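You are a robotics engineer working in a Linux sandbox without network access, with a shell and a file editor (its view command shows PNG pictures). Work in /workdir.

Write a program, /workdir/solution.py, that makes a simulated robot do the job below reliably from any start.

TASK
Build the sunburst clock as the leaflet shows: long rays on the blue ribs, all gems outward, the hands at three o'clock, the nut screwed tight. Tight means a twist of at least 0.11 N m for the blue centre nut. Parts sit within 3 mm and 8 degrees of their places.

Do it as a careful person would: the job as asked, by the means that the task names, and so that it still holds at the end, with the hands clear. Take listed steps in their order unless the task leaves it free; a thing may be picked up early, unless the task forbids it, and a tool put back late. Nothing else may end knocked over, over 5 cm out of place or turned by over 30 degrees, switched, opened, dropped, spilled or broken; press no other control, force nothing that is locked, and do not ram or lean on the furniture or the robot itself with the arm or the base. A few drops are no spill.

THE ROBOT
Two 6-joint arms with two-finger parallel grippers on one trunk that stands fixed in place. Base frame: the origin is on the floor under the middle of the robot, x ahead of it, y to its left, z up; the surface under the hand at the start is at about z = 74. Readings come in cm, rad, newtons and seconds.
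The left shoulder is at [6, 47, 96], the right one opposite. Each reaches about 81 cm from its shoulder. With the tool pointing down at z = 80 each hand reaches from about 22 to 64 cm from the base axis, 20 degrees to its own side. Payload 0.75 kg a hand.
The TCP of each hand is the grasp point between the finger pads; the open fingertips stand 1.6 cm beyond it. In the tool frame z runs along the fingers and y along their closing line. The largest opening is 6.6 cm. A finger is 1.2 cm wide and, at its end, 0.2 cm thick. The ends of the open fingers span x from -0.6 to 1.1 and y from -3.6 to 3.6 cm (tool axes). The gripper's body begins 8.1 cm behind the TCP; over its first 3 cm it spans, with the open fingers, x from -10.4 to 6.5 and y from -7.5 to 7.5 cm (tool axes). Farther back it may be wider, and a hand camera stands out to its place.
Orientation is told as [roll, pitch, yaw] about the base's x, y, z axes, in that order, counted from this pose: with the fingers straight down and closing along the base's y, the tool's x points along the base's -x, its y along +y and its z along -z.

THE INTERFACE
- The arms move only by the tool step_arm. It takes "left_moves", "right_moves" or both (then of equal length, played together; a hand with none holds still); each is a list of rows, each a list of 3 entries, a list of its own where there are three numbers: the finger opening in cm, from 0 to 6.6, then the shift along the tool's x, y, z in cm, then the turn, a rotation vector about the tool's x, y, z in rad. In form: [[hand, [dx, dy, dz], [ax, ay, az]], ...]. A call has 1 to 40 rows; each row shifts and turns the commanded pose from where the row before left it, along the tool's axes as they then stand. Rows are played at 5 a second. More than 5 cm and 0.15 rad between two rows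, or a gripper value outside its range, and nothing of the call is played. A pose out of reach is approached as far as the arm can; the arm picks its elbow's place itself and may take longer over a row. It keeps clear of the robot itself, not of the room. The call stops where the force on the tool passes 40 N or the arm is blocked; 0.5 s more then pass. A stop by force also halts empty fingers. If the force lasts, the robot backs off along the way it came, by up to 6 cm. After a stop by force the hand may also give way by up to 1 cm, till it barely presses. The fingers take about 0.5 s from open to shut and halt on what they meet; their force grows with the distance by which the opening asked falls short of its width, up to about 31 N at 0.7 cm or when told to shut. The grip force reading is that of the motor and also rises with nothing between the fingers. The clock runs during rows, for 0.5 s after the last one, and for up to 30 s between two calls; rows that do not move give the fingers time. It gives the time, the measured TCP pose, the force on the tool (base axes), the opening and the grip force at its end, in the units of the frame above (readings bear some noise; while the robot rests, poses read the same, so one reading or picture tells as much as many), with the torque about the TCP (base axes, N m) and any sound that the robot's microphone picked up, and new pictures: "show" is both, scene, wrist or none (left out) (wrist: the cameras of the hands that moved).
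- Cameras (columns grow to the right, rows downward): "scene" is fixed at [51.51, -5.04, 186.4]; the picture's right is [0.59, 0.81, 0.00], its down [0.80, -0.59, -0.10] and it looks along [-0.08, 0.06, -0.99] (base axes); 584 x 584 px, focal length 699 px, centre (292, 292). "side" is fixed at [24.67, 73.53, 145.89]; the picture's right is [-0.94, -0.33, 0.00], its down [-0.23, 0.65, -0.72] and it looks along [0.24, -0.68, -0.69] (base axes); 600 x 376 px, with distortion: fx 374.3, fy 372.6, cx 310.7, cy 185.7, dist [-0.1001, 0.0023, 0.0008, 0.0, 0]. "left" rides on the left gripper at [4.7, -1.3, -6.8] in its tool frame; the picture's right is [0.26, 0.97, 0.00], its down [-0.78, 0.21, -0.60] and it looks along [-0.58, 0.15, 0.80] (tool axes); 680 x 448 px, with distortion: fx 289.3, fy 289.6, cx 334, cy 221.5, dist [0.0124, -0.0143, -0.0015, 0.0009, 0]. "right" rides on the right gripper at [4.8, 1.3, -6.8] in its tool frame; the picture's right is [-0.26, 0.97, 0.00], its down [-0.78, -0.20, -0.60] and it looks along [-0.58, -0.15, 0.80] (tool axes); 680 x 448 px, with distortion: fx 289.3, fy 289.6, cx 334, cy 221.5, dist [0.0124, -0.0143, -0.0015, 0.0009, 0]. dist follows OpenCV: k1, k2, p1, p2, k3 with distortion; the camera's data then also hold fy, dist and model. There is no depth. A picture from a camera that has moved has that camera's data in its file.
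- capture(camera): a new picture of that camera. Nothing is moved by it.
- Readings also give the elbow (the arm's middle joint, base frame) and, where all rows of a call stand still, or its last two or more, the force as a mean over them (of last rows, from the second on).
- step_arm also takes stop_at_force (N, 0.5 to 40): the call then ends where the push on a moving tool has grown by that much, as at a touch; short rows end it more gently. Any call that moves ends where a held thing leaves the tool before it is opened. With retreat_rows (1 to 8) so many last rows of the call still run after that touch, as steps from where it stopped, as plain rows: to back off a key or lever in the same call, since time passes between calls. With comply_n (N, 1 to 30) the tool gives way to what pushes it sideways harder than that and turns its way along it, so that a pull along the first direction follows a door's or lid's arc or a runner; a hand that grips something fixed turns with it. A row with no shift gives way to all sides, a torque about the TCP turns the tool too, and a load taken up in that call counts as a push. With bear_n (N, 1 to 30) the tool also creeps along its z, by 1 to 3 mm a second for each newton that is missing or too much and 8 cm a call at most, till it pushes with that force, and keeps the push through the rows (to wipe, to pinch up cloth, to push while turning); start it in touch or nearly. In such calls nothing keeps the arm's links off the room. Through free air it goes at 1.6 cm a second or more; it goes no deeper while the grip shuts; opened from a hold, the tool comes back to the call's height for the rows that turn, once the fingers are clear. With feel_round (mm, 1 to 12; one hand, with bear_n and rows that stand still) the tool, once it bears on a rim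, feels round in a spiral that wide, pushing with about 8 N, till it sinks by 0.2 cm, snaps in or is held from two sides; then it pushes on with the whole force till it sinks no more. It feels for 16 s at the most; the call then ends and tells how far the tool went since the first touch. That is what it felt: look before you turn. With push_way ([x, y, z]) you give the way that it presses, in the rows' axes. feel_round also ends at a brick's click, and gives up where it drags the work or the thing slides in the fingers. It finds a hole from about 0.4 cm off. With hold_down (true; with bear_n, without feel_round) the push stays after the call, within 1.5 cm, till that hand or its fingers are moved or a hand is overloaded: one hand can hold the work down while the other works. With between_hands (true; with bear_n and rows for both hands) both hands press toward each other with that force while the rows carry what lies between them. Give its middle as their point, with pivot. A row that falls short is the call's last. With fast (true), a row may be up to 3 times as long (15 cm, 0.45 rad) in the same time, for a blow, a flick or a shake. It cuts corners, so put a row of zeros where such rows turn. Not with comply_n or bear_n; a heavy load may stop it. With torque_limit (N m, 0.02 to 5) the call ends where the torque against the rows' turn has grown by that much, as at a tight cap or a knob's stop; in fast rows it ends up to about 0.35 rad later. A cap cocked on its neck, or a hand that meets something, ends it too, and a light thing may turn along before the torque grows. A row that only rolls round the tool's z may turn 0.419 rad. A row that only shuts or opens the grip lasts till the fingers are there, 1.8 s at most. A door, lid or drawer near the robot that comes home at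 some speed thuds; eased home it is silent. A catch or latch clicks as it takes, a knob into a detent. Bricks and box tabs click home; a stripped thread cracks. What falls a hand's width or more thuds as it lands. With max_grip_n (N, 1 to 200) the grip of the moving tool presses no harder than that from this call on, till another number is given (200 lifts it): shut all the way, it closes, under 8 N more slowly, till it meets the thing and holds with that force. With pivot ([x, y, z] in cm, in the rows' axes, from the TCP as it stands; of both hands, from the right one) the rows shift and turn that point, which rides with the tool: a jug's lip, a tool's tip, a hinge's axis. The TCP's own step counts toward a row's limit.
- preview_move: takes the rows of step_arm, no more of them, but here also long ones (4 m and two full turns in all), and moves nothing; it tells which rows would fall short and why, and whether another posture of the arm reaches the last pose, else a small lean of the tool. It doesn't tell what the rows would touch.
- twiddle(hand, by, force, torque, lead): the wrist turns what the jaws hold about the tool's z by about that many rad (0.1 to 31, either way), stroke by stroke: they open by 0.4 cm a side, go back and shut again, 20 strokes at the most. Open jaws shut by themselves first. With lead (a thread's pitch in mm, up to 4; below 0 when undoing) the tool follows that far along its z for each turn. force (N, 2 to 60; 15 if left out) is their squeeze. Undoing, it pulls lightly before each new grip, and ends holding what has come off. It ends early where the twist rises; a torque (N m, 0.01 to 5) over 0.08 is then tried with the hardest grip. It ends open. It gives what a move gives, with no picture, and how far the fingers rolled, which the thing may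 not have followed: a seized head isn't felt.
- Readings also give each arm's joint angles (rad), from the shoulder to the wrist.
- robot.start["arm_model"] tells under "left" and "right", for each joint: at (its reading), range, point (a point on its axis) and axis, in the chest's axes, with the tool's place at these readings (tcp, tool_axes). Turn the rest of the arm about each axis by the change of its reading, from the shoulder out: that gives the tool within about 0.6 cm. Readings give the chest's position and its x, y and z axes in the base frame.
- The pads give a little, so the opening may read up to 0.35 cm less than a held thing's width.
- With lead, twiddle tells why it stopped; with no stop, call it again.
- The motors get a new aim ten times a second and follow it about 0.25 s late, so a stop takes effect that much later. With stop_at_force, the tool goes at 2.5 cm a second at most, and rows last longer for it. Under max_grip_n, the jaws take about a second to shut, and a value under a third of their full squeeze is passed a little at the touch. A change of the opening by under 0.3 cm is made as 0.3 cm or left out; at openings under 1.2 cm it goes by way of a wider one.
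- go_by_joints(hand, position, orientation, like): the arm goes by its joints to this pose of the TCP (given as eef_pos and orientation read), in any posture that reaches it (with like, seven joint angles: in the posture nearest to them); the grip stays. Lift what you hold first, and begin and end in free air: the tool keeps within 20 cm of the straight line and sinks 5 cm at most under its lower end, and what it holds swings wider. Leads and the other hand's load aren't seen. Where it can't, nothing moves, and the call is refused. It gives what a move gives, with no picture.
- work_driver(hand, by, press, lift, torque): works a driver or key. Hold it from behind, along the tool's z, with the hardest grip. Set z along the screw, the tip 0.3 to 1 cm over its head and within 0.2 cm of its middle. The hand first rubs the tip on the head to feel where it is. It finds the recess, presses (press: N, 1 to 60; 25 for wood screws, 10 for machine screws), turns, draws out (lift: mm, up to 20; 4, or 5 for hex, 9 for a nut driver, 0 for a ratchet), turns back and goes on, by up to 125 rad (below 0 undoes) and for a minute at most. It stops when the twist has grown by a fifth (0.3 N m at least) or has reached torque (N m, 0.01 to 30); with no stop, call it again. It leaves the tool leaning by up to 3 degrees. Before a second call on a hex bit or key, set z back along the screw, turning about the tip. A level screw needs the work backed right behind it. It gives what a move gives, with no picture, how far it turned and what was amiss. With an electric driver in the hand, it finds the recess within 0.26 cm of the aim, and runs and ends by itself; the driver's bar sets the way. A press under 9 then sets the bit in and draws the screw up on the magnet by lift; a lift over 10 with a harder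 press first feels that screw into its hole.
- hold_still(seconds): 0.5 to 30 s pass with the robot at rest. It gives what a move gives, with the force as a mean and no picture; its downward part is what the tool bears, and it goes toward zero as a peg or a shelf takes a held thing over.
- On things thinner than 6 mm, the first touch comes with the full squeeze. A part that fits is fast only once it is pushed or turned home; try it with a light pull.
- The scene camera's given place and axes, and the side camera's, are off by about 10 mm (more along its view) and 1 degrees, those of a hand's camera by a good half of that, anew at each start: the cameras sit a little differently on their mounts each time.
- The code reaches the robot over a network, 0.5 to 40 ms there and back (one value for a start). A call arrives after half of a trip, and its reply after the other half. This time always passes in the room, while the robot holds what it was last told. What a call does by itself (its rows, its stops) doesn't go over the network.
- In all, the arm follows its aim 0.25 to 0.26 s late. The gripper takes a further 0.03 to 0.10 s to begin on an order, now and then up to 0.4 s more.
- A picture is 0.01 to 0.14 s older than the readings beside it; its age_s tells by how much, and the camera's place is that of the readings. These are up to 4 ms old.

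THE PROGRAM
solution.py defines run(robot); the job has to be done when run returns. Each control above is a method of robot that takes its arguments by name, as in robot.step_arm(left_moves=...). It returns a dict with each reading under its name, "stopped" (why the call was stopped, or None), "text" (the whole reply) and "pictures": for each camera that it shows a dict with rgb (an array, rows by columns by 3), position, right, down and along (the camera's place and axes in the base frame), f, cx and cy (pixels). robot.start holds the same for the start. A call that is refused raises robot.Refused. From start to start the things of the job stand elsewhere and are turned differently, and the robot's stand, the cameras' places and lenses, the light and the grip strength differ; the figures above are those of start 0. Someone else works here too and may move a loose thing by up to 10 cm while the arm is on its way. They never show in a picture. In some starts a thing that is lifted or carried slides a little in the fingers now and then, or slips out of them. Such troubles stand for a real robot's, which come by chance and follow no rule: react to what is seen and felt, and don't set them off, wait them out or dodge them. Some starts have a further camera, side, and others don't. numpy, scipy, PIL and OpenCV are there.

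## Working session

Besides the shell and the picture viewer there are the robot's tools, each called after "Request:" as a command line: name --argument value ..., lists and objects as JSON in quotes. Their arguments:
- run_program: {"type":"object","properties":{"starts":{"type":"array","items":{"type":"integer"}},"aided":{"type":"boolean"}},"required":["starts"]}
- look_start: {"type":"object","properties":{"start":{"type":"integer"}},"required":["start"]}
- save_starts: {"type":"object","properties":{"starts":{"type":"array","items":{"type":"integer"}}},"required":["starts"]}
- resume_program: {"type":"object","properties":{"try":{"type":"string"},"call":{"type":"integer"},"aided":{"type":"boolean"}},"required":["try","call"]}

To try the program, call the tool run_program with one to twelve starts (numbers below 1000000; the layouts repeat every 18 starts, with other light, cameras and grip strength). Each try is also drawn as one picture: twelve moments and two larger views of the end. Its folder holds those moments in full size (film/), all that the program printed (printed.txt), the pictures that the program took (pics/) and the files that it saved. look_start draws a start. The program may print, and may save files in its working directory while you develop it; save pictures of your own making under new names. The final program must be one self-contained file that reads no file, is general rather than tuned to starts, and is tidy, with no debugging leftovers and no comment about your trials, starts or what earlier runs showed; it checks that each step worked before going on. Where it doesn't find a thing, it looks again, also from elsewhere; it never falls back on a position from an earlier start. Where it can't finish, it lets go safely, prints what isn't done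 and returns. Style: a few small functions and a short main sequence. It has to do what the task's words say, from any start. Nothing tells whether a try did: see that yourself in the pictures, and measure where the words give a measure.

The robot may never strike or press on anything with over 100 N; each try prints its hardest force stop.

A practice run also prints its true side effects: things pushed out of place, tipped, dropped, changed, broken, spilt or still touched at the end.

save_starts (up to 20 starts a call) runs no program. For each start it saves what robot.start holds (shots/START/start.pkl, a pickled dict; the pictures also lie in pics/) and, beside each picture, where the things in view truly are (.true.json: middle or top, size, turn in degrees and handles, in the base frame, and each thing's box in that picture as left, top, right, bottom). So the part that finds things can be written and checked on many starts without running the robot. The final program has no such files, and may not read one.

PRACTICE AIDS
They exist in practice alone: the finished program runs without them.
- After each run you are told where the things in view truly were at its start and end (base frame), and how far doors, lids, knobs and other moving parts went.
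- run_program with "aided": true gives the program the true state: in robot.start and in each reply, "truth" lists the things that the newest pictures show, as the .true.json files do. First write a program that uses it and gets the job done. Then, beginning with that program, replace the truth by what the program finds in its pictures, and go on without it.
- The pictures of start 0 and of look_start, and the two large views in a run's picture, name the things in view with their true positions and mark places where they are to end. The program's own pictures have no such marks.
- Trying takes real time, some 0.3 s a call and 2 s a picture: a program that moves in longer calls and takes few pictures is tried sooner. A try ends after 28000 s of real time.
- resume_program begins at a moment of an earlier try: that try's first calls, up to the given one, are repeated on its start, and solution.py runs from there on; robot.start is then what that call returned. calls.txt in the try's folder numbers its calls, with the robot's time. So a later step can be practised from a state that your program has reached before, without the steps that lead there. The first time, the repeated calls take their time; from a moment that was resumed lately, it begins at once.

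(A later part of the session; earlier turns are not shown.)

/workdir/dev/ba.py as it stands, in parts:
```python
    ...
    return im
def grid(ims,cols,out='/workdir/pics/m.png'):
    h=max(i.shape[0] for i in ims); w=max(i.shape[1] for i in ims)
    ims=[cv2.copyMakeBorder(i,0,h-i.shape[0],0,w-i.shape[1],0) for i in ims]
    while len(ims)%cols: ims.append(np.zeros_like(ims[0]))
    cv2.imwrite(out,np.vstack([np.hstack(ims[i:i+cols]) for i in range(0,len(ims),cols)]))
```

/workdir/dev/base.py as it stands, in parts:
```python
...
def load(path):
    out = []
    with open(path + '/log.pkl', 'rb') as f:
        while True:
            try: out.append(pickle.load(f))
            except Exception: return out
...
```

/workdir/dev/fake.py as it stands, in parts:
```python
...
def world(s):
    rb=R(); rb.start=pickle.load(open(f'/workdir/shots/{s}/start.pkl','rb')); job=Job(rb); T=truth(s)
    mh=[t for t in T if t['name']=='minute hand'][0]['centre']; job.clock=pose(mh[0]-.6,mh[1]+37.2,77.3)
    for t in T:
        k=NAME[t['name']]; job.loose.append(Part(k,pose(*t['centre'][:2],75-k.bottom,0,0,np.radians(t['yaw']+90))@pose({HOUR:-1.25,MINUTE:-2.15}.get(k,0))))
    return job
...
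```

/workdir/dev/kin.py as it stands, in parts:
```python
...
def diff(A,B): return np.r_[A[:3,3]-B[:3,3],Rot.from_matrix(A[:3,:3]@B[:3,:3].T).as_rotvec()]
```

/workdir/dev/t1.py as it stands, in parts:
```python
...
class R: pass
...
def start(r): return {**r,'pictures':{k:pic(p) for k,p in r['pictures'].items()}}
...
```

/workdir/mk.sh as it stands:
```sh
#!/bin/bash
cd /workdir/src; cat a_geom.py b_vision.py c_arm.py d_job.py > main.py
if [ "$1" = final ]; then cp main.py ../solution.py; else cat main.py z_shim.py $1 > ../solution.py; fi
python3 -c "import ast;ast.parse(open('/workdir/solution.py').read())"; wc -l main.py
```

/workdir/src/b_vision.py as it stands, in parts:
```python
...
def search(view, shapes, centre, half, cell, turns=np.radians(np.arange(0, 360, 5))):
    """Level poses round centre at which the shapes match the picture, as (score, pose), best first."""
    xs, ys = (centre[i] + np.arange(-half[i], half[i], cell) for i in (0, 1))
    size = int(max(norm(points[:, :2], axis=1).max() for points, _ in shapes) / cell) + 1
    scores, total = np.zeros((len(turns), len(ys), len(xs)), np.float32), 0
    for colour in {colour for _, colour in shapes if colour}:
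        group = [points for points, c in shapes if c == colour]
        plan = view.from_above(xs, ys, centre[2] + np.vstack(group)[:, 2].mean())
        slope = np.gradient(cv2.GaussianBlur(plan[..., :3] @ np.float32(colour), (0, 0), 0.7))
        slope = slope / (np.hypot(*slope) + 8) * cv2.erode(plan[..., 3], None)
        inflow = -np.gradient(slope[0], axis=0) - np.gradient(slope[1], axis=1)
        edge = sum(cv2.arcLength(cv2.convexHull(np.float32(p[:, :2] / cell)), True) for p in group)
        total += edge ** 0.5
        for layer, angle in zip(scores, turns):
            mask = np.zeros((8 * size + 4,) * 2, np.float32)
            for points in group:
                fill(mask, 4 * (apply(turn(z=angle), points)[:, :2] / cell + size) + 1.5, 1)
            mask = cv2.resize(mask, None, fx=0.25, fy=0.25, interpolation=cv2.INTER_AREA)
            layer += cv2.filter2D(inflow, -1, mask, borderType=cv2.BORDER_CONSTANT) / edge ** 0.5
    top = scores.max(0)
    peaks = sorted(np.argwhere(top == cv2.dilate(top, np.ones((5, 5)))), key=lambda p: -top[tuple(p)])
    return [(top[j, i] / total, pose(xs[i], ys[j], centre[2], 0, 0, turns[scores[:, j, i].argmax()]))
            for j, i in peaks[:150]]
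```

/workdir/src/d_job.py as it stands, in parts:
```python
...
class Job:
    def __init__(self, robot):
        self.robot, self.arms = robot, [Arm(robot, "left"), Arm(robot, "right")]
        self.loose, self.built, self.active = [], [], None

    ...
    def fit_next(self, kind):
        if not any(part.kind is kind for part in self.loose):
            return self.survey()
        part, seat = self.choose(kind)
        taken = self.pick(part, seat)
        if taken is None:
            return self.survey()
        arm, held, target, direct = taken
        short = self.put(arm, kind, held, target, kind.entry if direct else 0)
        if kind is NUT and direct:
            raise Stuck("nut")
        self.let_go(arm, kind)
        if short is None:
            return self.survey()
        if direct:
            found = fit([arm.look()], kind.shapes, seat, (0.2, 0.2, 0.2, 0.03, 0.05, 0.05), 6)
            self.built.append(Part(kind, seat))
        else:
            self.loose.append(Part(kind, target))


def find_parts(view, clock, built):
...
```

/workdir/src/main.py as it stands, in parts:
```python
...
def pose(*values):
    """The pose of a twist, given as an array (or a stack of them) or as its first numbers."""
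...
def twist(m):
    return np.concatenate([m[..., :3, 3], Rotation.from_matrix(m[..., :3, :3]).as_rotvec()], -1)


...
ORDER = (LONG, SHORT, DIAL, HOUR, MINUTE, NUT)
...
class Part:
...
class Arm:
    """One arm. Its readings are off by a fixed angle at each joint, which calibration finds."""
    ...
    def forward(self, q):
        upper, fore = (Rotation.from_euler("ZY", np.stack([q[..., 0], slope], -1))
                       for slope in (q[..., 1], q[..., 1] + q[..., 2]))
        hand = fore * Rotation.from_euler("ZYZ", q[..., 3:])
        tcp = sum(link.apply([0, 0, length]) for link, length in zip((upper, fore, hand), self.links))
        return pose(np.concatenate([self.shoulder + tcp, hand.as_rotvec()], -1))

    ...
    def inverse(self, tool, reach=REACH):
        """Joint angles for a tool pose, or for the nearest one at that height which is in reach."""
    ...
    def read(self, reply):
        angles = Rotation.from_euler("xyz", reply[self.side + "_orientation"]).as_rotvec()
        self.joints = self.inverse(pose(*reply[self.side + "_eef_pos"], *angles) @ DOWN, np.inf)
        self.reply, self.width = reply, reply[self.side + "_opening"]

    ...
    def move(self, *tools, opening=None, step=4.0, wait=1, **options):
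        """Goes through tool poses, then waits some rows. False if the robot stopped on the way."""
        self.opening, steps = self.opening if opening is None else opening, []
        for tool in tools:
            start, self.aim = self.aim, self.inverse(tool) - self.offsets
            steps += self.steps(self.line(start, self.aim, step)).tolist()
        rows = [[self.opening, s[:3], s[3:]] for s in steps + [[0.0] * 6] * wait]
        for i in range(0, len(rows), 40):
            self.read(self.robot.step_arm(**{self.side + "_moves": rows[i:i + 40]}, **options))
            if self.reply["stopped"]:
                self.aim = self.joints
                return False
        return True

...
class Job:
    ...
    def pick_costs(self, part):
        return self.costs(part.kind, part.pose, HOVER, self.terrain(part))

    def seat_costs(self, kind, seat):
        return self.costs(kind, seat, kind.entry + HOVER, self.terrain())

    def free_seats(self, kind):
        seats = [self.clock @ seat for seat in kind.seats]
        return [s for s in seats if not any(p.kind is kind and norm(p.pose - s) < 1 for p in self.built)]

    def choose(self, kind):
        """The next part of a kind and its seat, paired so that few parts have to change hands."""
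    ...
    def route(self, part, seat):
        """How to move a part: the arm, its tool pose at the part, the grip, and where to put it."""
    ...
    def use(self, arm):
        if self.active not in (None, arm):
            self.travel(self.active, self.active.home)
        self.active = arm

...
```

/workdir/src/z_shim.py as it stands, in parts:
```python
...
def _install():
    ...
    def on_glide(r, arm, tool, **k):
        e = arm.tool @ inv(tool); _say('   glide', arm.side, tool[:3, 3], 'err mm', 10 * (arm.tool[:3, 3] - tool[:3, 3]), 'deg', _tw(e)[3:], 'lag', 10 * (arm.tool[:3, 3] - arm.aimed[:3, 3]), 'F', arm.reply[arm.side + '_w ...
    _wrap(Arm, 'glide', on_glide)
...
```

```bash
cd /workdir/dev && cat fake.py t1.py && head -40 /tmp/sim0/trace.txt | cut -c1-250
```

```text
import sys,time,json,glob; sys.path.insert(0,'/workdir/dev')
from t1 import truth,pic,start,base,R,ba,pickle
exec(open('/workdir/src/main.py').read())
NAME={'long ray':LONG,'short ray':SHORT,'clock dial':DIAL,'hour hand':HOUR,'minute hand':MINUTE,'blue centre nut':NUT}
np.set_printoptions(precision=1,suppress=True,linewidth=200)
def world(s):
    rb=R(); rb.start=pickle.load(open(f'/workdir/shots/{s}/start.pkl','rb')); job=Job(rb); T=truth(s)
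    mh=[t for t in T if t['name']=='minute hand'][0]['centre']; job.clock=pose(mh[0]-.6,mh[1]+37.2,77.3)
    for t in T:
        k=NAME[t['name']]; job.loose.append(Part(k,pose(*t['centre'][:2],75-k.bottom,0,0,np.radians(t['yaw']+90))@pose({HOUR:-1.25,MINUTE:-2.15}.get(k,0))))
    return job
if __name__=='__main__':
  for s in map(int,sys.argv[1:]):
    job=world(s); out=[]; t=time.time()
    try:
      for kind in ORDER:
        for _ in range(20):
            if not job.free_seats(kind): break
            part,seat=job.choose(kind); arm,tool,grip,target,direct=job.route(part,seat); job.active=arm; job.loose.remove(part)
            c=arm.strain((target@inv(inv(grip)))[None],kind.entry+HOVER if direct else HOVER)[0]; c0=arm.strain((part.pose@tool)[None],HOVER)[0]
            out.append(f"{kind.name[0]}{arm.side[0].upper()}{np.degrees(np.arccos(-grip[2,2])):.0f}"+('r' if abs(target[2,2])<.999 else '')+('' if direct else f">({target[0,3]:.0f},{target[1,3]:.0f})")+(f'!{max(c,c0):.0f}' if max(c,c0)>7 else ''))
            (job.built if direct else job.loose).append(Part(kind,seat if direct else target))
    except Stuck as e: out.append(str(e))
    print(s,job.clock[:2,3],' '.join(out),round(time.time()-t))
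import sys,time,json,glob; sys.path.insert(0,'/workdir/dev')
import base, ba, pickle
exec(''.join(open(f'/workdir/src/{f}.py').read() for f in ('a_geom','b_vision','c_arm')))
class R: pass
def pic(p): return {**p,'rgb':base.img(p)[...,::-1]} if 'png' in p else p
def start(r): return {**r,'pictures':{k:pic(p) for k,p in r['pictures'].items()}}
def truth(s):
    th={}
    for f in sorted(glob.glob(f'/workdir/shots/{s%18}/pics/*.true.json')):
        for t in json.load(open(f))['things']: th[(t['name'],tuple(t['centre']))]=t
    return list(th.values())
NAME={'long ray':LONG,'short ray':SHORT,'clock dial':DIAL,'hour hand':HOUR,'minute hand':MINUTE,'blue centre nut':NUT}
if __name__=='__main__':
  for s in (0,3,4,12):
    log=base.load(f'/workdir/runs/005_start{s}'); rb=R(); rb.start=start(log[0]['reply'])
    for side in ('left','right'):
        a=Arm(rb,side); print(a.links,a.joints,rb.start[side+'_joint angles'],twist(a.forward(a.joints))[:3],rb.start[side+'_eef_pos'])
    p=pic(log[3]['reply']['pictures']['scene']); v=View(p,camera_place(p)); t=time.time()
    c=search(v,CLOCK,(46,0,77.3),(25,35),.25,np.radians(np.arange(-45,45,3))); print(time.time()-t,[(round(a,2),twist(b)[[0,1,5]]) for a,b in c[:3]])
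    f=fit([v],CLOCK,c[0][1],(.5,.5,2,.02,.02,.05),4); print(twist(f.pose),f.support,time.time()-t)
    for kind in ORDER:
        t=time.time(); c=search(v,kind.shapes,(c[0][1][0,3]*0+f.pose[0,3],f.pose[1,3],75-kind.bottom),(26,56),.25); T=[x for x in truth(s) if NAME[x['name']]==kind]
        out=[]
        for sc,m in c[:len(T)+4]:
            d=min(T,key=lambda x:norm(m[:2,3]-x['centre'][:2])); out.append(f"{sc:.2f}/{norm(m[:2,3]-d['centre'][:2]):.1f}/{(np.degrees(twist(m)[5])-d['yaw']+90)%360-180:.0f}")
        print(kind.name,round(time.time()-t,1),' '.join(out))
def overlay(v,shapes,frame,sc=1,crop=None,text='',gamma=.7):
    im=(255*(np.clip(v.image[...,2::-1],0,255)/255)**gamma).astype(np.uint8); im[...,1][v.image[...,3]<.5]+=np.minimum(30,255-im[...,1][v.image[...,3]<.5])
    im=cv2.resize(im,None,fx=sc,fy=sc,interpolation=cv2.INTER_CUBIC); o=Outline(v,shapes,frame,4)
    for s,k in zip(o.spots,o.on_edge()): cv2.circle(im,tuple(np.clip(np.round(((s+.5)*sc-.5)*16),-1e5,1e5).astype(int).tolist()),14,(0,200,0) if k else (0,0,255),-1,shift=4)
    if crop:
        H,W=v.image.shape[:2]; c=np.clip(np.round(v.project(frame[None,:3,3])[0]),[crop[0]//2,crop[1]//2],[W-crop[0]//2,H-crop[1]//2]).astype(int); im=im[int((c[1]-crop[1]//2)*sc):int((c[1]+crop[1]//2)*sc),int((c[0]-crop[0]//2)*sc):int((c[0]+crop[0]//2)*sc)].copy()
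    cv2.putText(im,text,(3,13),0,.45,(0,255,255),1); return im
[3 8s]    fit start clock 1 sup 1.00 sc 663 at [43.63 -1.32 77.64] moved [ 0.13 -0.07  0.34  0.01  0.04 -0.05]
[32 54s]    fit sight_fingers other 1 sup 0.98 sc 222 at [ 0.05 -0.39  0.38] moved [ 0.05 -0.39  0.38  0.09  0.08 -0.06]
[32 54s]    fit sight_fingers other 1 sup 0.99 sc 252 at [ 0.2  -0.04  0.2 ] moved [ 0.2  -0.04  0.2   0.09 -0.19 -0.12]
[32 54s]    fit calibrate clock 1 sup 1.00 sc 1145 at [43.17 -1.22 77.29] moved [-0.33  0.03 -0.01  0.05  0.75  0.68]
[32 54s]    fit calibrate clock 1 sup 1.00 sc 1134 at [43.26 -1.05 77.33] moved [-0.24  0.2   0.03  0.36  0.52  0.92]
[32 54s]    fit calibrate clock 1 sup 1.00 sc 1063 at [43.12 -1.33 77.24] moved [-0.38 -0.08 -0.06  0.23  1.11  0.41]
[32 54s]    fit calibrate clock 1 sup 1.00 sc 1144 at [43.14 -0.98 77.23] moved [-0.36  0.27 -0.07  0.82  0.86  0.75]
[32 54s]    fit calibrate clock 1 sup 1.00 sc 1117 at [43.45 -0.86 77.12] moved [-0.05  0.39 -0.18  0.56  0.73  1.1 ]
[32 54s]    fit calibrate clock 1 sup 1.00 sc 1149 at [42.93 -1.12 77.3 ] moved [-0.57  0.13  0.    0.5   1.27  0.35]
[32 54s]    fit calibrate clock 1 sup 1.00 sc 1174 at [43.07 -1.14 77.21] moved [-0.43  0.11 -0.09  0.28  0.99  0.61]
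[32 54s]    fit calibrate clock 1 sup 1.00 sc 1168 at [40.47 -0.25 76.66] moved [-3.03  1.   -0.64 -0.58  2.3   1.22]
[32 54s]    fit calibrate clock 1 sup 1.00 sc 1083 at [40.34  0.04 76.94] moved [-3.16  1.29 -0.36 -0.1   2.18  1.74]
[32 54s]    fit calibrate clock 1 sup 1.00 sc 1127 at [41.13 -0.74 76.47] moved [-2.37  0.51 -0.83 -0.53  1.46  0.56]
[32 54s]    fit calibrate clock 1 sup 1.00 sc 1047 at [40.47 -0.05 76.81] moved [-3.03  1.2  -0.49 -0.09  2.19  1.36]
[32 54s]    fit calibrate clock 1 sup 0.99 sc 925 at [40.66  0.24 77.04] moved [-2.84  1.49 -0.26  0.49  2.5   1.55]
[32 54s]    fit calibrate clock 1 sup 1.00 sc 1041 at [40.4  -0.07 76.82] moved [-3.1   1.18 -0.48 -0.23  2.29  1.31]
[32 54s]    fit calibrate clock 1 sup 1.00 sc 1129 at [40.42 -0.01 76.87] moved [-3.08  1.24 -0.43 -0.2   2.6   1.41]
[32 54s] adjust [43.58 -1.32 77.33  0.    0.   -0.  ] [0.39 0.71 0.21 0.37 0.29 0.38 0.63 0.81 0.48 0.41 0.68 0.52 0.32 0.52 0.42 0.43 0.53 1.69] (array([ 0.1 , -0.01,  0.2 ,  0.21, -1.06,  0.71]), array([ 4.72, -0.98, -7.18])) (array([-2.39, -0.08, 
[32 54s]    fit calibrate clock 1 sup 1.00 sc 1145 at [43.58 -1.32 77.33] moved [ 0.  0.  0.  0.  0. -0.]
[32 54s]    fit calibrate clock 1 sup 1.00 sc 1134 at [43.58 -1.32 77.34] moved [-0.    0.    0.01  0.06  0.    0.03]
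[32 54s]    fit calibrate clock 1 sup 1.00 sc 1060 at [43.58 -1.32 77.32] moved [ 0.   -0.   -0.01 -0.03  0.    0.  ]
[32 54s]    fit calibrate clock 1 sup 1.00 sc 1145 at [43.58 -1.32 77.33] moved [ 0.  0.  0.  0.  0. -0.]
[32 54s]    fit calibrate clock 1 sup 1.00 sc 1112 at [43.58 -1.33 77.32] moved [ 0.   -0.01 -0.01 -0.05 -0.04 -0.05]
[32 54s]    fit calibrate clock 1 sup 1.00 sc 1152 at [43.58 -1.32 77.33] moved [ 0.  0.  0.  0.  0. -0.]
[32 54s]    fit calibrate clock 1 sup 1.00 sc 1176 at [43.57 -1.32 77.32] moved [-0.   -0.   -0.01 -0.07  0.08 -0.02]
[32 54s]    fit calibrate clock 1 sup 1.00 sc 1171 at [43.58 -1.32 77.33] moved [ 0.01 -0.   -0.    0.08  0.17  0.01]
[32 54s]    fit calibrate clock 1 sup 1.00 sc 1087 at [43.58 -1.32 77.33] moved [ 0.  0.  0.  0.  0. -0.]
[32 54s]    fit calibrate clock 1 sup 1.00 sc 1123 at [43.58 -1.32 77.32] moved [ 0.01 -0.   -0.01 -0.05 -0.   -0.01]
[32 54s]    fit calibrate clock 1 sup 1.00 sc 1053 at [43.57 -1.31 77.33] moved [-0.    0.01  0.   -0.04  0.01  0.01]
[32 54s]    fit calibrate clock 1 sup 0.99 sc 928 at [43.58 -1.32 77.32] moved [-0.   -0.   -0.01 -0.04  0.09  0.06]
[32 54s]    fit calibrate clock 1 sup 1.00 sc 1047 at [43.57 -1.31 77.35] moved [-0.    0.01  0.02  0.06  0.05 -0.05]
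[32 54s]    fit calibrate clock 1 sup 1.00 sc 1127 at [43.58 -1.32 77.33] moved [ 0.  0.  0.  0.  0. -0.]
[32 54s] adjust [43.6  -1.3  77.32  0.    0.    0.01] [0.14 0.41 0.3  0.1  0.47 0.12 0.53 0.76 0.47 0.76 0.23 0.37 0.29 0.64 0.73 0.13 0.56 1.7 ] (array([ 0.13,  0.  ,  0.18,  0.2 , -1.06,  0.74]), array([ 4.73, -0.99, -7.19])) (array([-2.39, -0.06, 
[32 54s] parts nut(43.6,25.2,15) long ray(46.6,13.9,165) dial(52.3,-27.1,5) long ray(46.1,36.9,65) long ray(53.6,23.4,0) long ray(53.6,28.4,0) minute hand(42.1,-38.3,0) hour hand(47.1,-42.6,-150) short ray(33.3,-23.8,-10) short ray(38.8,-33.8,-90) sh
[32 54s] route long ray [46.6  13.95 75.6 ] left grip [-0.67  0.    1.32] tilt 0 to [43.59  7.8  77.9 ] True
[35 67s]    fit locate long ray 1 sup 0.97 sc 494 at [46.63 13.99 75.62] moved [-0.02 -0.05  0.02 -0.02 -0.04  0.99]
[35 67s]    fit locate long ray 1 sup 0.96 sc 502 at [46.64 13.99 75.68] moved [-0.03 -0.05  0.08  0.01  0.76  0.96]
[35 67s] route long ray [46.63 13.99 75.62] left grip [-0.67  0.    1.32] tilt 0 to [43.59  7.8  77.9 ] True
[37 68s]    fit locate long ray 2 sup 0.98 sc 1242 at [46.63 13.99 75.62] moved [-0.   -0.    0.02 -0.09  0.12  0.06]
[37 68s]    fit locate long ray 2 sup 0.98 sc 1243 at [46.63 13.99 75.63] moved [-0.01  0.    0.01  0.51  0.5   0.03]
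```

View /workdir/start0/pics/000_scene.png

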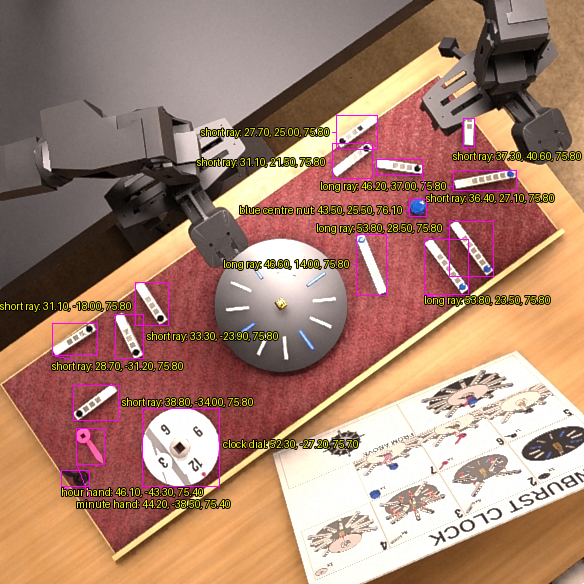

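```bash
cd /workdir && python3 - <<'E'
import re
p='src/b_vision.py'; s=open(p).read()
s=s.replace('''    xs, ys = (centre[i] + np.arange(-half[i], half[i], cell) for i in (0, 1))
    size = int(max(norm(points[:, :2], axis=1).max() for points, _ in shapes) / cell) + 1
''','''    size = int(max(norm(points[:, :2], axis=1).max() for points, _ in shapes) / cell) + 1
    xs, ys = (centre[i] + np.arange(-half[i] / cell - size, half[i] / cell + size) * cell for i in (0, 1))
''')
s=s.replace('''    peaks = sorted(np.argwhere(top == cv2.dilate(top, np.ones((5, 5)))), key=lambda p: -top[tuple(p)])
''','''    peaks = size + np.argwhere((top == cv2.dilate(top, np.ones((5, 5))))[size:-size, size:-size])
    peaks = sorted(peaks, key=lambda p: -top[tuple(p)])
''')
open(p,'w').write(s)
E
./mk.sh; cd dev; cat > /tmp/dbg.py <<'E'
import sys; sys.path.insert(0,'/workdir/dev'); sys.argv=['x']
exec(open('/workdir/dev/fake.py').read())
job=world(4)
for kind in ORDER[:2]:
  for _ in range(20):
    if not job.free_seats(kind): break
    part,seat=job.choose(kind)
    pick,put=job.pick_costs(part),job.seat_costs(kind,seat)
    print(kind.name,twist(part.pose)[[0,1,5]],twist(seat)[[0,1,5]],pick.min((1,2)),put.min((1,2)),(pick.min(-1)+put.min(-1)).min(1))
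    arm,tool,grip,target,direct=job.route(part,seat); job.active=arm; job.loose.remove(part)
    (job.built if direct else job.loose).append(Part(kind,seat if direct else target)); print('  ',arm.side,twist(target)[[0,1,5]],direct)
E
python3 /tmp/dbg.py 2>&1 | tail -22
```

```text
743 main.py
long ray [63.8 18.5 -0. ] [ 44.5 -11.3   3.1] [   1.3 3564.2] [451.1   0.1] [2180.  3900.6]
   left [41.6  0.7 -1.6] False
long ray [61.9 29.1 -3.1] [53.6 -2.2  1.6] [   0.3 5191.4] [6.5 2.8] [   9.9 7398.8]
   left [53.6 -2.2  1.6] True
long ray [63.8 13.5  0. ] [ 44.5 -11.3   3.1] [   2.5 2714.1] [451.1   0.1] [2526.2 3077.9]
   left [46.6  6.7 -1.6] False
long ray [58.4  3.5  0.1] [ 62.7 -11.3   0. ] [  6.6 275.9] [2227.3    2.8] [2258.6  279.6]
Traceback (most recent call last):
  File "/tmp/dbg.py", line 10, in <module>
    arm,tool,grip,target,direct=job.route(part,seat); job.active=arm; job.loose.remove(part)
                                ~~~~~~~~~^^^^^^^^^^^
  File "<string>", line 562, in route
Stuck: no arm can bring the long ray to its place
```

```bash
cd /workdir && python3 - <<'E'
p='src/d_job.py'; s=open(p).read()
s=s.replace('''        part, seat = self.choose(kind)
        taken''','''        part, seat = self.relayed or self.choose(kind)
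        self.relayed = None
        taken''')
s=s.replace('''            self.loose.append(Part(kind, target))
''','''            self.loose.append(Part(kind, target))
            self.relayed = self.loose[-1], seat
''')
s=s.replace("self.loose, self.built, self.active = [], [], None","self.loose, self.built, self.active, self.relayed = [], [], None, None")
open(p,'w').write(s)
p='dev/fake.py'; s=open(p).read()
s=s.replace("part,seat=job.choose(kind);","part,seat=job.relayed or job.choose(kind); job.relayed=None;").replace("Part(kind,seat if direct else target))","Part(kind,seat if direct else target)); job.relayed=None if direct else (job.loose[-1],seat)")
open(p,'w').write(s)
E
./mk.sh; cd dev; (time python3 sim.py 0) 2>&1 | tail -6 & python3 fake.py 4 14 1 2 6; wait
```

```text
745 main.py
4 [ 53.6 -11.3] lL12>(42,1) lR6 lL33r lL19>(42,1) lR6 lL26>(49,7) lR26 sR0 sR0 sR6 sR0 sR19 sR19 sL26 sL0>(42,4) sR19 dR6 hR6 mR6 nL6>(42,1) nR12 4
14 [ 53.6 -11.3] lL19>(42,1) lR6 lL6>(42,1) lR6 lL6>(44,4) lR19 lL26>(44,4) lR19 sR0 sR12 sR0 sR19 sR19 sL26 sL26 sL0>(42,4) sR19 dR6 hR6 mR6 nL6>(42,1) nR12 3
1 [ 48.6 -11.3] lL19 lL0>(37,1) lR0 lL6>(42,4) lR12 lL26>(37,1) lR0 sR0 sR0 sR0 sR6 sR12 sL19 sL19 sL0>(39,1) sR12 dRnan hRnan mR0 nLnan>(37,1) nRnan 3
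2 [48.6 -6.3] lL19 lL6 lL6>(42,12) lR26 lL0>(42,12) lR26 sR0 sR0 sR0 sR12 sR19 sL12 sL12 sL0>(39,6) sR19 dR6 hR6 mR6 nL26 3
6 [ 43.6 -11.3] lL12 lL26r lL0>(34,1) lR0 lL12>(34,1) lR6 sR0 sR0 sR0 sR0 sR6 sL12 sL12 sL0>(34,1) sR6 dRnan hRnan mR0 nL33 3
cpu 33 sim 414.4999999999894 calls 300
seated 15 picks 16

real	0m28.310s
user	0m32.814s
sys	0m0.400s/workdir/dev/fake.py:21: RuntimeWarning: invalid value encountered in arccos
  out.append(f"{kind.name[0]}{arm.side[0].upper()}{np.degrees(np.arccos(-grip[2,2])):.0f}"+('r' if abs(target[2,2])<.999 else '')+('' if direct else f">({target[0,3]:.0f},{target[1,3]:.0f})")+(f'!{max(c,c0):.0f}' if max(c,c0)>7 else ''))
```

Request:
run_program --starts '[0,17]'

```text
start 0: the program ran to its end; ended at 689 s after 316 calls; force stops 0; side effects: sc nut is still touched; picture: runs/009_start0/film.png
truly, at the start (base frame, cm): long ray middle [46.2, 37.0, 75.8], turned -25.0 degrees; short ray middle [38.8, -34.0, 75.8], turned -179.0 degrees; short ray middle [28.7, -31.2, 75.8], turned -2.0 degrees; long ray middle [53.8, 28.5, 75.8], turned -91.0 degrees; short ray middle [33.3, -23.9, 75.8], turned -99.0 degrees; short ray middle [31.1, -18.0, 75.8], turned -92.0 degrees; long ray middle [53.8, 23.5, 75.8], turned -90.0 degrees; short ray middle [37.3, 40.6, 75.8], turned 51.0 degrees; short ray middle [36.4, 27.1, 75.8], turned -44.0 degrees; long ray middle [46.6, 14.0, 75.8], turned 76.0 degrees; short ray middle [27.7, 25.0, 75.8], turned -180.0 degrees; short ray middle [31.1, 21.5, 75.8], turned 2.0 degrees; clock dial middle [52.3, -27.2, 75.7], turned -84.0 degrees; hour hand middle [46.1, -43.3, 75.4], turned 123.0 degrees; minute hand middle [44.2, -38.5, 75.4], turned -90.0 degrees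; blue centre nut middle [43.5, 25.5, 76.1], turned -90.0 degrees
truly, at the end (base frame, cm): long ray middle [43.9, 9.3, 77.7], turned -5.0 degrees; short ray middle [36.8, -5.4, 77.9], turned 120.0 degrees; short ray middle [39.6, -8.3, 77.9], turned 151.0 degrees; long ray middle [53.8, 28.5, 75.8], turned -91.0 degrees; short ray middle [47.5, -8.3, 77.9], turned -149.0 degrees; short ray middle [50.3, -5.3, 77.9], turned -119.0 degrees; long ray middle [53.8, 23.5, 75.8], turned -90.0 degrees; short ray middle [39.5, 5.3, 77.9], turned 30.0 degrees; short ray middle [47.4, 5.4, 77.9], turned -29.0 degrees; long ray middle [46.6, 14.1, 75.8], turned 73.0 degrees; short ray middle [50.5, 2.7, 78.6], turned -58.0 degrees; short ray middle [36.7, 2.4, 77.9], turned 60.0 degrees; clock dial middle [43.5, -1.5, 79.3], turned -90.0 degrees; hour hand middle [43.5, -2.7, 80.5], turned -179.0 degrees; minute hand middle [45.6, -0.7, 81.0], turned -24.0 degrees; blue centre nut middle [43.7, -2.3, 84.0], turned -109.0 degrees
Not finished: nut
cpu 89 sim 689.4 calls 317

start 17: the program ran to its end; ended at 450 s after 290 calls; force stops 0; side effects: none; picture: runs/009_start17/film.png
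truly, at the start (base frame, cm): long ray middle [50.6, 40.0, 75.8], turned -33.0 degrees; short ray middle [29.6, -38.1, 75.8], turned 142.0 degrees; short ray middle [34.6, -31.4, 75.8], turned -88.0 degrees; long ray middle [53.8, 28.5, 75.8], turned -91.0 degrees; short ray middle [37.9, -22.9, 75.8], turned 42.0 degrees; short ray middle [29.1, -19.9, 75.8], turned -143.0 degrees; long ray middle [53.8, 23.5, 75.8], turned -90.0 degrees; short ray middle [31.2, 40.8, 75.8], turned 155.0 degrees; short ray middle [28.4, 30.7, 75.8], turned -28.0 degrees; long ray middle [53.7, 16.2, 75.8], turned -1.0 degrees; short ray middle [38.1, 26.7, 75.8], turned -41.0 degrees; short ray middle [39.8, 18.6, 75.8], turned 89.0 degrees; clock dial middle [53.2, -24.7, 75.7], turned -169.0 degrees; hour hand middle [51.4, -45.5, 75.4], turned -169.0 degrees; minute hand middle [44.2, -38.5, 75.4], turned -90.0 degrees; blue centre nut middle [44.3, 30.4, 76.1], turned 147.0 degrees
truly, at the end (base frame, cm): long ray middle [34.5, -1.4, 77.9], turned 90.0 degrees; short ray middle [36.7, -5.3, 77.9], turned 120.0 degrees; short ray middle [39.6, -8.2, 77.9], turned 150.0 degrees; long ray middle [55.0, -2.1, 77.4], turned -69.0 degrees; short ray middle [47.4, -8.3, 77.9], turned -150.0 degrees; short ray middle [50.3, -5.4, 77.9], turned -121.0 degrees; long ray middle [43.8, -12.5, 77.6], turned 178.0 degrees; short ray middle [39.7, 5.4, 77.9], turned 30.0 degrees; short ray middle [36.8, 2.5, 77.9], turned 60.0 degrees; long ray middle [43.6, 7.6, 77.9], turned -1.0 degrees; short ray middle [47.5, 5.3, 77.9], turned -30.0 degrees; short ray middle [50.4, 2.4, 77.9], turned -60.0 degrees; clock dial middle [43.5, -1.4, 79.0], turned -89.0 degrees; hour hand middle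 [43.5, -2.7, 80.2], turned 179.0 degrees; minute hand middle [45.7, -1.5, 81.1], turned -90.0 degrees; blue centre nut middle [54.6, -6.9, 76.1], turned -100.0 degrees
Not finished: nut
cpu 26 sim 450.5 calls 291
```

View /workdir/runs/009_start17/film.png

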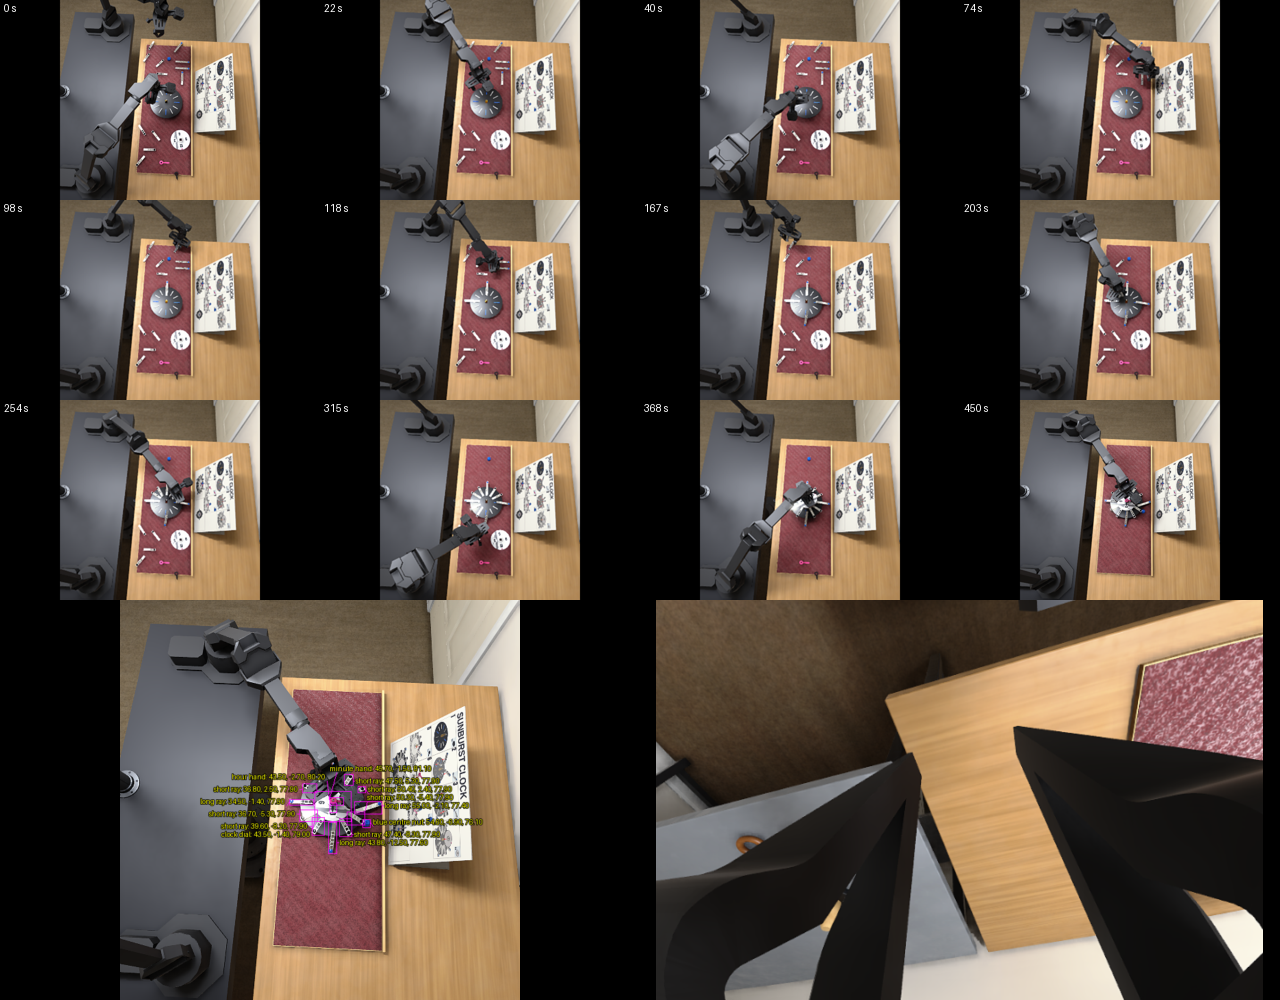

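```bash
cd /workdir/runs/009_start17 && sed -n '18p;33,200p' trace.txt | sed 's/  */ /g' | cut -c1-190 | head -90
```

```text
[32 56s] adjust [43.83 -1.07 77.19 0. 0. 0.1 ] [3.73 1.46 1.97 1.07 2.25 1.14 0.53 1.47 0.79 1.12 1.43 2.23 1.29 2.29 2.98 4.24 0.55 1.27] (array([ 0.93, -0.16, 0.21, -0.83, 0.32, -1.19]), a
[32 56s] adjust [43.82 -1.06 77.17 0. 0. 0.08] [4.23 1.27 1.68 1.27 2.38 0.87 0.45 1.67 0.81 1.08 1.58 2.61 1.44 2.81 2.77 3.6 0.59 1.26] (array([ 0.93, -0.16, 0.23, -0.83, 0.33, -1.2 ]), ar
[32 56s] parts nut(44.6,30.4,15) minute hand(42.6,-38.1,0) hour hand(51.6,-43.8,-75) long ray(54.1,16.4,90) long ray(50.8,40.4,55) long ray(54.1,23.9,0) dial(53.8,-24.3,-80) long ray(54.1,28
[32 56s] route long ray [54.07 16.44 75.45] left grip [0.33 0. 1.32] tilt 0 to [43.81 8.04 77.75] True
[35 74s] fit locate long ray 1 sup 0.87 sc 351 at [53.85 16.93 75.41] moved [ 0. -0.02 -0.04 -0.16 0.07 -0.63]
[35 74s] fit locate long ray 1 sup 0.89 sc 333 at [53.87 16.96 75.34] moved [ 0.04 -0.04 -0.11 -1.97 -0.17 -0.65]
[35 74s] route long ray [53.85 16.93 75.41] left grip [-0.67 0. 1.32] tilt 0 to [43.81 8.04 77.75] True
[37 76s] fit locate long ray 2 sup 0.84 sc 767 at [53.84 16.9 75.48] moved [-0.02 0.01 0.03 0.07 0.38 0.13]
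[37 76s] fit locate long ray 2 sup 0.85 sc 773 at [53.84 16.88 75.52] moved [-0.04 0.01 0.1 0.85 1.37 0.17]
[38 77s] glide left [53.84 16.24 77.5 ] err mm [-0.06 0.74 -0.52] deg [ 0.19 -0.25 -0.06] lag [2.84 0.74 3.81] F [2.1, -2.3, 2.8]
[39 78s] glide left [53.84 16.24 76.8 ] err mm [-1.03 -0.17 -0.8 ] deg [ 0.03 -0.01 -0.11] lag [1.82 0.59 3. ] F [-0.4, -0.1, 2.4]
[40 80s] grip 0 1.2 [53.71 16.22 76.7 ]
[42 82s] fit put long ray 1 sup 0.62 sc 280 at [43.72 7.89 80.8 ] moved [-0.13 0.06 0.21 -0.36 0.29 0.24]
[43 83s] glide left [43.87 7.47 80.56] err mm [ 0.79 -1.08 1.05] deg [-0.28 -0.38 0.18] lag [ 0.48 -1.37 3.49] F [1.3, -1.6, 2.5]
[44 84s] glide left [43.87 7.47 79.91] err mm [-1.05 1.59 -2.42] deg [0.54 0.34 0.19] lag [-0.56 0.2 1.07] F [-7.0, 6.6, 1.3]
[45 85s] glide left [43.87 7.47 79.24] err mm [ 1.91 -1.26 2.11] deg [-0.17 -0.34 -0.32] lag [ 1.35 -1.05 3.17] F [-0.7, -0.4, 2.1]
[46 86s] glide left [43.87 7.47 78.56] err mm [ 2.02 -1.36 7.97] deg [-0.51 -0.33 -0.31] lag [ 3.4 -2.4 11.13] F [0.1, 0.3, 11.0]
[46 86s] put long ray 0.5968582349220952
[47 88s] grip 2.6 2.6 [44.08 7.32 79.38]
[49 89s] fit fit_next long ray 1 sup 0.87 sc 433 at [43.76 8. 77.83] moved [-0.04 0.05 0.08 -0.47 2.07 -0.24]
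[49 89s] route long ray [50.82 40.44 75.45] left grip [-0.67 0. 1.32] tilt 0 to [34.72 -1.07 77.75] True
[51 92s] fit locate long ray 1 sup 0.81 sc 290 at [50.6 40.73 75.45] moved [ 0.05 0.01 -0. 0.02 -0. 1.7 ]
[51 92s] fit locate long ray 1 sup 0.82 sc 281 at [50.62 40.77 75.38] moved [ 0.1 0.02 -0.07 -0.17 -0.55 1.65]
[51 92s] route long ray [50.6 40.73 75.45] left grip [-0.67 0. 1.32] tilt 0 to [34.72 -1.07 77.75] True
[53 94s] fit locate long ray 2 sup 0.80 sc 737 at [50.55 40.68 75.51] moved [-0.07 0.02 0.06 -0.05 0.27 0.18]
[53 94s] fit locate long ray 2 sup 0.80 sc 733 at [50.54 40.67 75.53] moved [-0.08 0.02 0.08 0.39 0.35 0.09]
[54 96s] glide left [50.19 40.12 77.54] err mm [-0.94 0.7 -0.92] deg [-0.28 0.43 -0.4 ] lag [-0.69 -1.32 1.99] F [-1.8, -0.2, 2.6]
[55 97s] glide left [50.19 40.12 76.84] err mm [-0.46 1.74 -0.52] deg [0.06 0.41 0.3 ] lag [-1.15 0.4 1.46] F [-3.3, 0.1, 2.0]
[56 98s] grip 0 1.2 [50.17 40.24 76.73]
[58 105s] fit put long ray 1 sup 0.55 sc 317 at [35.31 -1.12 80.88] moved [-0.17 0.04 0.18 -0.33 0.78 -0.25]
[59 106s] glide left [35.15 -1.02 80.58] err mm [ 0.64 -1.12 -1.22] deg [ 0.02 0.11 -0.34] lag [ 4.91 -1.28 2.25] F [1.2, -2.0, 2.7]
[60 108s] glide left [35.15 -1.02 79.93] err mm [-1.39 1.88 -3.91] deg [0.14 0.1 0.26] lag [ 3.52 0.63 -1.66] F [4.2, -7.3, 3.5]
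[61 108s] glide left [35.15 -1.02 79.26] err mm [-0.36 -0.21 2.53] deg [-0.03 -0.01 0.14] lag [3.17 0.4 0.88] F [-5.8, 9.8, 3.6]
[62 109s] glide left [35.15 -1.02 78.58] err mm [ 0.27 -0.9 2.59] deg [-0.15 -0.07 -0.25] lag [ 3.44 -0.51 3.47] F [-4.8, 6.2, 6.9]
[62 109s] put long ray 0.058635182128398355
[63 111s] grip 2.6 2.6 [35.13 -1.17 78.78]
[65 112s] fit fit_next long ray 1 sup 0.78 sc 473 at [34.71 -1.12 77.8 ] moved [ 0.01 0.05 0.05 -0.95 1.64 0.09]
[65 112s] route long ray [54.07 23.94 75.45] left grip [-2.84 0. 1.23] tilt 26 to [ 43.83 -10.16 77.75] True
[67 115s] fit locate long ray 1 sup 0.75 sc 361 at [53.82 24.02 75.41] moved [-0.01 0.08 -0.04 0.14 0.01 0.03]
[67 115s] fit locate long ray 1 sup 0.77 sc 364 at [53.83 24.02 75.39] moved [ 0. 0.08 -0.06 0.28 3.61 -0.26]
[67 115s] route long ray [53.82 24.02 75.41] left grip [-2.84 0. 1.23] tilt 26 to [ 43.83 -10.16 77.75] True
[69 117s] fit locate long ray 2 sup 0.79 sc 901 at [53.82 23.99 75.5 ] moved [ 0. -0.03 0.05 -0.01 0.31 0. ]
[69 117s] fit locate long ray 2 sup 0.80 sc 901 at [53.82 24. 75.56] moved [ 0. -0.02 0.14 0.33 1.29 -0.01]
[70 118s] glide left [50.99 23.99 77.45] err mm [-2.68 1.1 -2. ] deg [ 0.37 0.59 -0.37] lag [-1.63 2.56 2.6 ] F [-4.9, 1.8, 2.9]
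[71 119s] glide left [50.99 23.99 76.75] err mm [ 1.2 -0.89 -0.28] deg [0.01 0.08 0.04] lag [-0.47 1.67 2.28] F [-4.7, 2.3, 2.9]
[72 121s] grip 0 1.2 [51.19 23.82 76.73]
[75 130s] fit put long ray 1 sup 0.81 sc 411 at [ 43.97 -10.32 80.61] moved [ 0.12 -0.04 0.13 0.29 2.72 -0.33]
[76 131s] glide left [43.85 -7.35 80.5 ] err mm [ -4.16 0.4 -10.99] deg [ 0.04 0.85 -0.33] lag [-2.49 -0.09 -9.37] F [7.8, -10.2, 1.8]
[77 132s] glide left [43.85 -7.35 79.85] err mm [-3.06 0.33 -4.33] deg [ 0.26 0.29 -0.26] lag [ -5.41 0.22 -13.74] F [7.0, -9.2, -0.9]
[78 133s] glide left [43.85 -7.35 79.17] err mm [4.64 1.04 6.49] deg [-0.38 -0.5 0.36] lag [-0.71 1.17 -7.28] F [4.7, -5.4, -0.2]
[78 133s] put long ray 1.1238401551326405
[79 134s] grip 2.6 2.6 [44.38 -7.21 79.91]
[81 136s] fit fit_next long ray 1 sup 0.38 sc 177 at [ 44.41 -10.18 77.58] moved [ 0.03 0.57 -0.17 -0.13 1. -5.72]
[81 136s] route long ray [54.07 28.69 75.45] left grip [-2.84 0. 1.23] tilt 26 to [52.92 -1.04 77.75] True
[83 144s] fit locate long ray 1 sup 0.75 sc 301 at [53.8 29.01 75.44] moved [ 0.09 -0.05 -0.01 -0.07 0.05 -1.04]
[83 144s] fit locate long ray 1 sup 0.75 sc 303 at [53.82 29. 75.36] moved [ 0.11 -0.05 -0.09 -0.14 4.82 -1.14]
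[83 144s] route long ray [53.8 29.01 75.44] left grip [-2.84 0. 1.23] tilt 26 to [52.92 -1.04 77.75] True
[85 146s] fit locate long ray 2 sup 0.77 sc 807 at [53.77 28.98 75.51] moved [-0.03 -0.03 0.06 0.05 0.14 0.24]
[85 146s] fit locate long ray 2 sup 0.75 sc 806 at [53.76 28.96 75.54] moved [-0.03 -0.05 0.1 -1.24 0.78 0.23]
[86 147s] glide left [50.92 29.01 77.45] err mm [-0.39 2.4 0.57] deg [ 0.01 -0.27 0.15] lag [4.21 0.49 7.66] F [1.1, -0.1, 3.1]
[87 148s] glide left [50.92 29.01 76.75] err mm [-2.46 1.68 -1.58] deg [ 0.05 0.41 -0.02] lag [1.79 2.16 6.06] F [-4.3, 3.2, 5.2]
[88 150s] grip 0 1.2 [50.8 29.17 76.58]
[90 153s] fit put long ray 1 sup 0.86 sc 406 at [53.1 -1.13 80.31] moved [ 0.14 -0.05 0.13 0.14 3.23 -0.39]
[91 154s] glide left [49.75 -1.02 80.3 ] err mm [ 2.8 4.23 -9.95] deg [0.59 0.27 0.42] lag [ 3.34 3.85 -11.44] F [8.2, -12.1, 0.2]
[92 155s] glide left [49.75 -1.02 79.65] err mm [ 1.92 3.74 -3.36] deg [ 0.64 -0.02 0.34] lag [ 5.34 7.45 -14.83] F [7.5, -11.2, -1.4]
[93 156s] glide left [49.75 -1.02 78.97] err mm [-2.18 -1.19 1.2 ] deg [ 0.19 -0.02 -0.42] lag [ 3.2 6.06 -13.71] F [4.2, -5.5, -1.4]
[94 157s] glide left [49.75 -1.02 78.3 ] err mm [-1.66 -1.66 7.65] deg [-0.41 -0.12 -0.52] lag [ 1.49 4.38 -6.08] F [4.4, -7.4, 3.6]
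[94 157s] put long ray 0.565407145165878
[95 158s] grip 2.6 2.6 [49.57 -1.21 79.04]
[97 159s] fit fit_next long ray 1 sup 0.34 sc 244 at [53.09 -1.47 77.73] moved [ 0.17 -0.42 -0.02 -0.98 2.72 4.12]
[97 159s] route short ray [31.57 40.94 75.45] left grip [-1.33 0. 1.32] tilt 0 to [39.89 5.74 77.75] True
[99 167s] fit locate short ray 1 sup 0.96 sc 266 at [31.08 41.08 75.54] moved [-0.01 -0.02 0.09 -0.08 0.1 -0.09]
[99 167s] fit locate short ray 1 sup 0.98 sc 280 at [31.06 40.92 75.86] moved [ 0.14 0.03 0.41 0.19 -1.76 0.07]
[99 167s] route short ray [31.08 41.08 75.54] left grip [-1.33 0. 1.32] tilt 0 to [39.89 5.74 77.75] True
[101 169s] fit locate short ray 2 sup 0.86 sc 800 at [31.06 41.04 75.67] moved [ 0.04 0. 0.22 -0.03 -0.4 0. ]
[101 169s] fit locate short ray 2 sup 0.90 sc 829 at [31.05 41.03 75.74] moved [ 0.06 0. 0.2 -1.49 -0.76 -0.07]
[102 170s] glide left [31.63 42.26 77.68] err mm [ 0.19 -0.76 0.57] deg [ 0. -0.04 -0.17] lag [ 4.02 -1.39 2.82] F [0.6, -0.1, 3.3]
[103 171s] glide left [31.63 42.26 76.98] err mm [-0.5 -0.4 0.6] deg [ 0.02 -0.04 -0.22] lag [ 3.52 -1.78 3.41] F [0.7, -0.5, 2.8]
[104 172s] grip 0 1.2 [31.54 42.27 76.96]
[106 177s] fit put short ray 1 sup 0.91 sc 483 at [39.92 5.98 80.57] moved [ 0.03 -0. 0.15 0.04 -1.1 0.63]
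[107 178s] glide left [40.52 4.6 80.73] err mm [ 1.78 -0.72 -1.03] deg [ 0.16 -0.38 -0.01] lag [ 2.36 1.33 -0.63] F [3.4, -3.1, 0.7]
[108 179s] glide left [40.52 4.6 80.08] err mm [-0.11 -0.03 -0.92] deg [-0.25 -0.34 0.07] lag [ 2.25 1.29 -1.57] F [3.0, -4.2, 1.5]
[109 180s] glide left [40.52 4.6 79.41] err mm [-1.8 -0.57 3.76] deg [-0.37 0.11 -0.46] lag [0.44 0.73 2.19] F [-1.9, 1.9, 4.2]
[110 181s] glide left [40.52 4.6 78.73] err mm [-0.07 -2.04 9.3 ] deg [-0.46 -0.07 0.06] lag [ 0.36 -1.32 11.5 ] F [-6.9, 7.8, 16.0]
[110 181s] put short ray 0.7304984142765818
[111 183s] grip 2.6 2.6 [40.56 4.42 79.69]
[113 184s] fit fit_next short ray 1 sup 0.31 sc 141 at [39.65 5.53 78.03] moved [-0.06 0.31 0.28 0.01 1.14 0.25]
[113 184s] route short ray [28.57 30.94 75.45] left grip [-0.67 0. 1.32] tilt 0 to [37.02 2.86 77.75] True
[115 189s] fit locate short ray 1 sup 0.72 sc 198 at [28.34 31.02 75.47] moved [-0.04 -0.03 0.02 0.02 -0.22 2.06]
[115 189s] fit locate short ray 1 sup 0.73 sc 200 at [28.33 31.05 75.45] moved [-0.01 -0.01 -0. 1.38 -1.36 1.91]
```

```bash
cd /workdir/dev && cat > lag.py <<'E'
import sys; sys.path.insert(0,'/workdir/dev')
from t1 import *
import matplotlib; matplotlib.use('Agg'); import matplotlib.pyplot as plt
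def replay(run):
    log=base.load(run); rb=R(); rb.start=start(log[0]['reply']); out={'left':[],'right':[]}
    for side in out:
        a=Arm(rb,side); cmd=a.forward(a.joints)
        for e in log[1:]:
            rows=e['kw'].get(side+'_moves')
            if e['call']!='step_arm' or not rows: continue
            path=[a.inverse(cmd,99)]
            for o,d,w in rows: cmd=cmd@pose(*d,*w); path.append(a.inverse(cmd,99))
            q0=a.joints; a.read(e['reply']); out[side].append(dict(n=e['n'],path=np.array(path),q0=q0,q=a.joints,F=e['reply'][side+'_wrist_force'],t=e['reply']['time'],arm=a,stopped=e['reply']['stopped'],o=rows[0][0]))
            if e['reply']['stopped']: cmd=a.forward(a.joints)
    return out
if __name__=='__main__':
    fig,ax=plt.subplots(2,6,figsize=(20,8))
    for run,c in zip(sys.argv[1:],'br'):
      D=replay(run)
      for r,side in enumerate(D):
        for j in range(6):
            x=[];y=[]
            for d in D[side]:
                p=d['path'][:,j]; dp=np.diff(p); dp=dp[abs(dp)>1e-5]
                if not len(dp): continue
                s=np.sign(dp[-1]); k=len(dp)
                while k>0 and np.sign(dp[k-1])==s: k-=1
                x.append(dp[k:].sum()); y.append(d['q'][j]-p[-1])
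            ax[r,j].plot(np.arcsinh(np.array(x)*1000/20),np.array(y)*1000,c+'.',ms=4); ax[r,j].set_title(f'{side} j{j} lag mrad vs asinh(travel/20mrad)',fontsize=9); ax[r,j].grid(True)
    plt.tight_layout(); plt.savefig('/workdir/pics/m.png',dpi=80)
E
python3 lag.py ../runs/009_start17 ../runs/009_start0
```

```text
Traceback (most recent call last):
  File "/workdir/dev/lag.py", line 3, in <module>
    import matplotlib; matplotlib.use('Agg'); import matplotlib.pyplot as plt
    ^^^^^^^^^^^^^^^^^
ModuleNotFoundError: No module named 'matplotlib'
```

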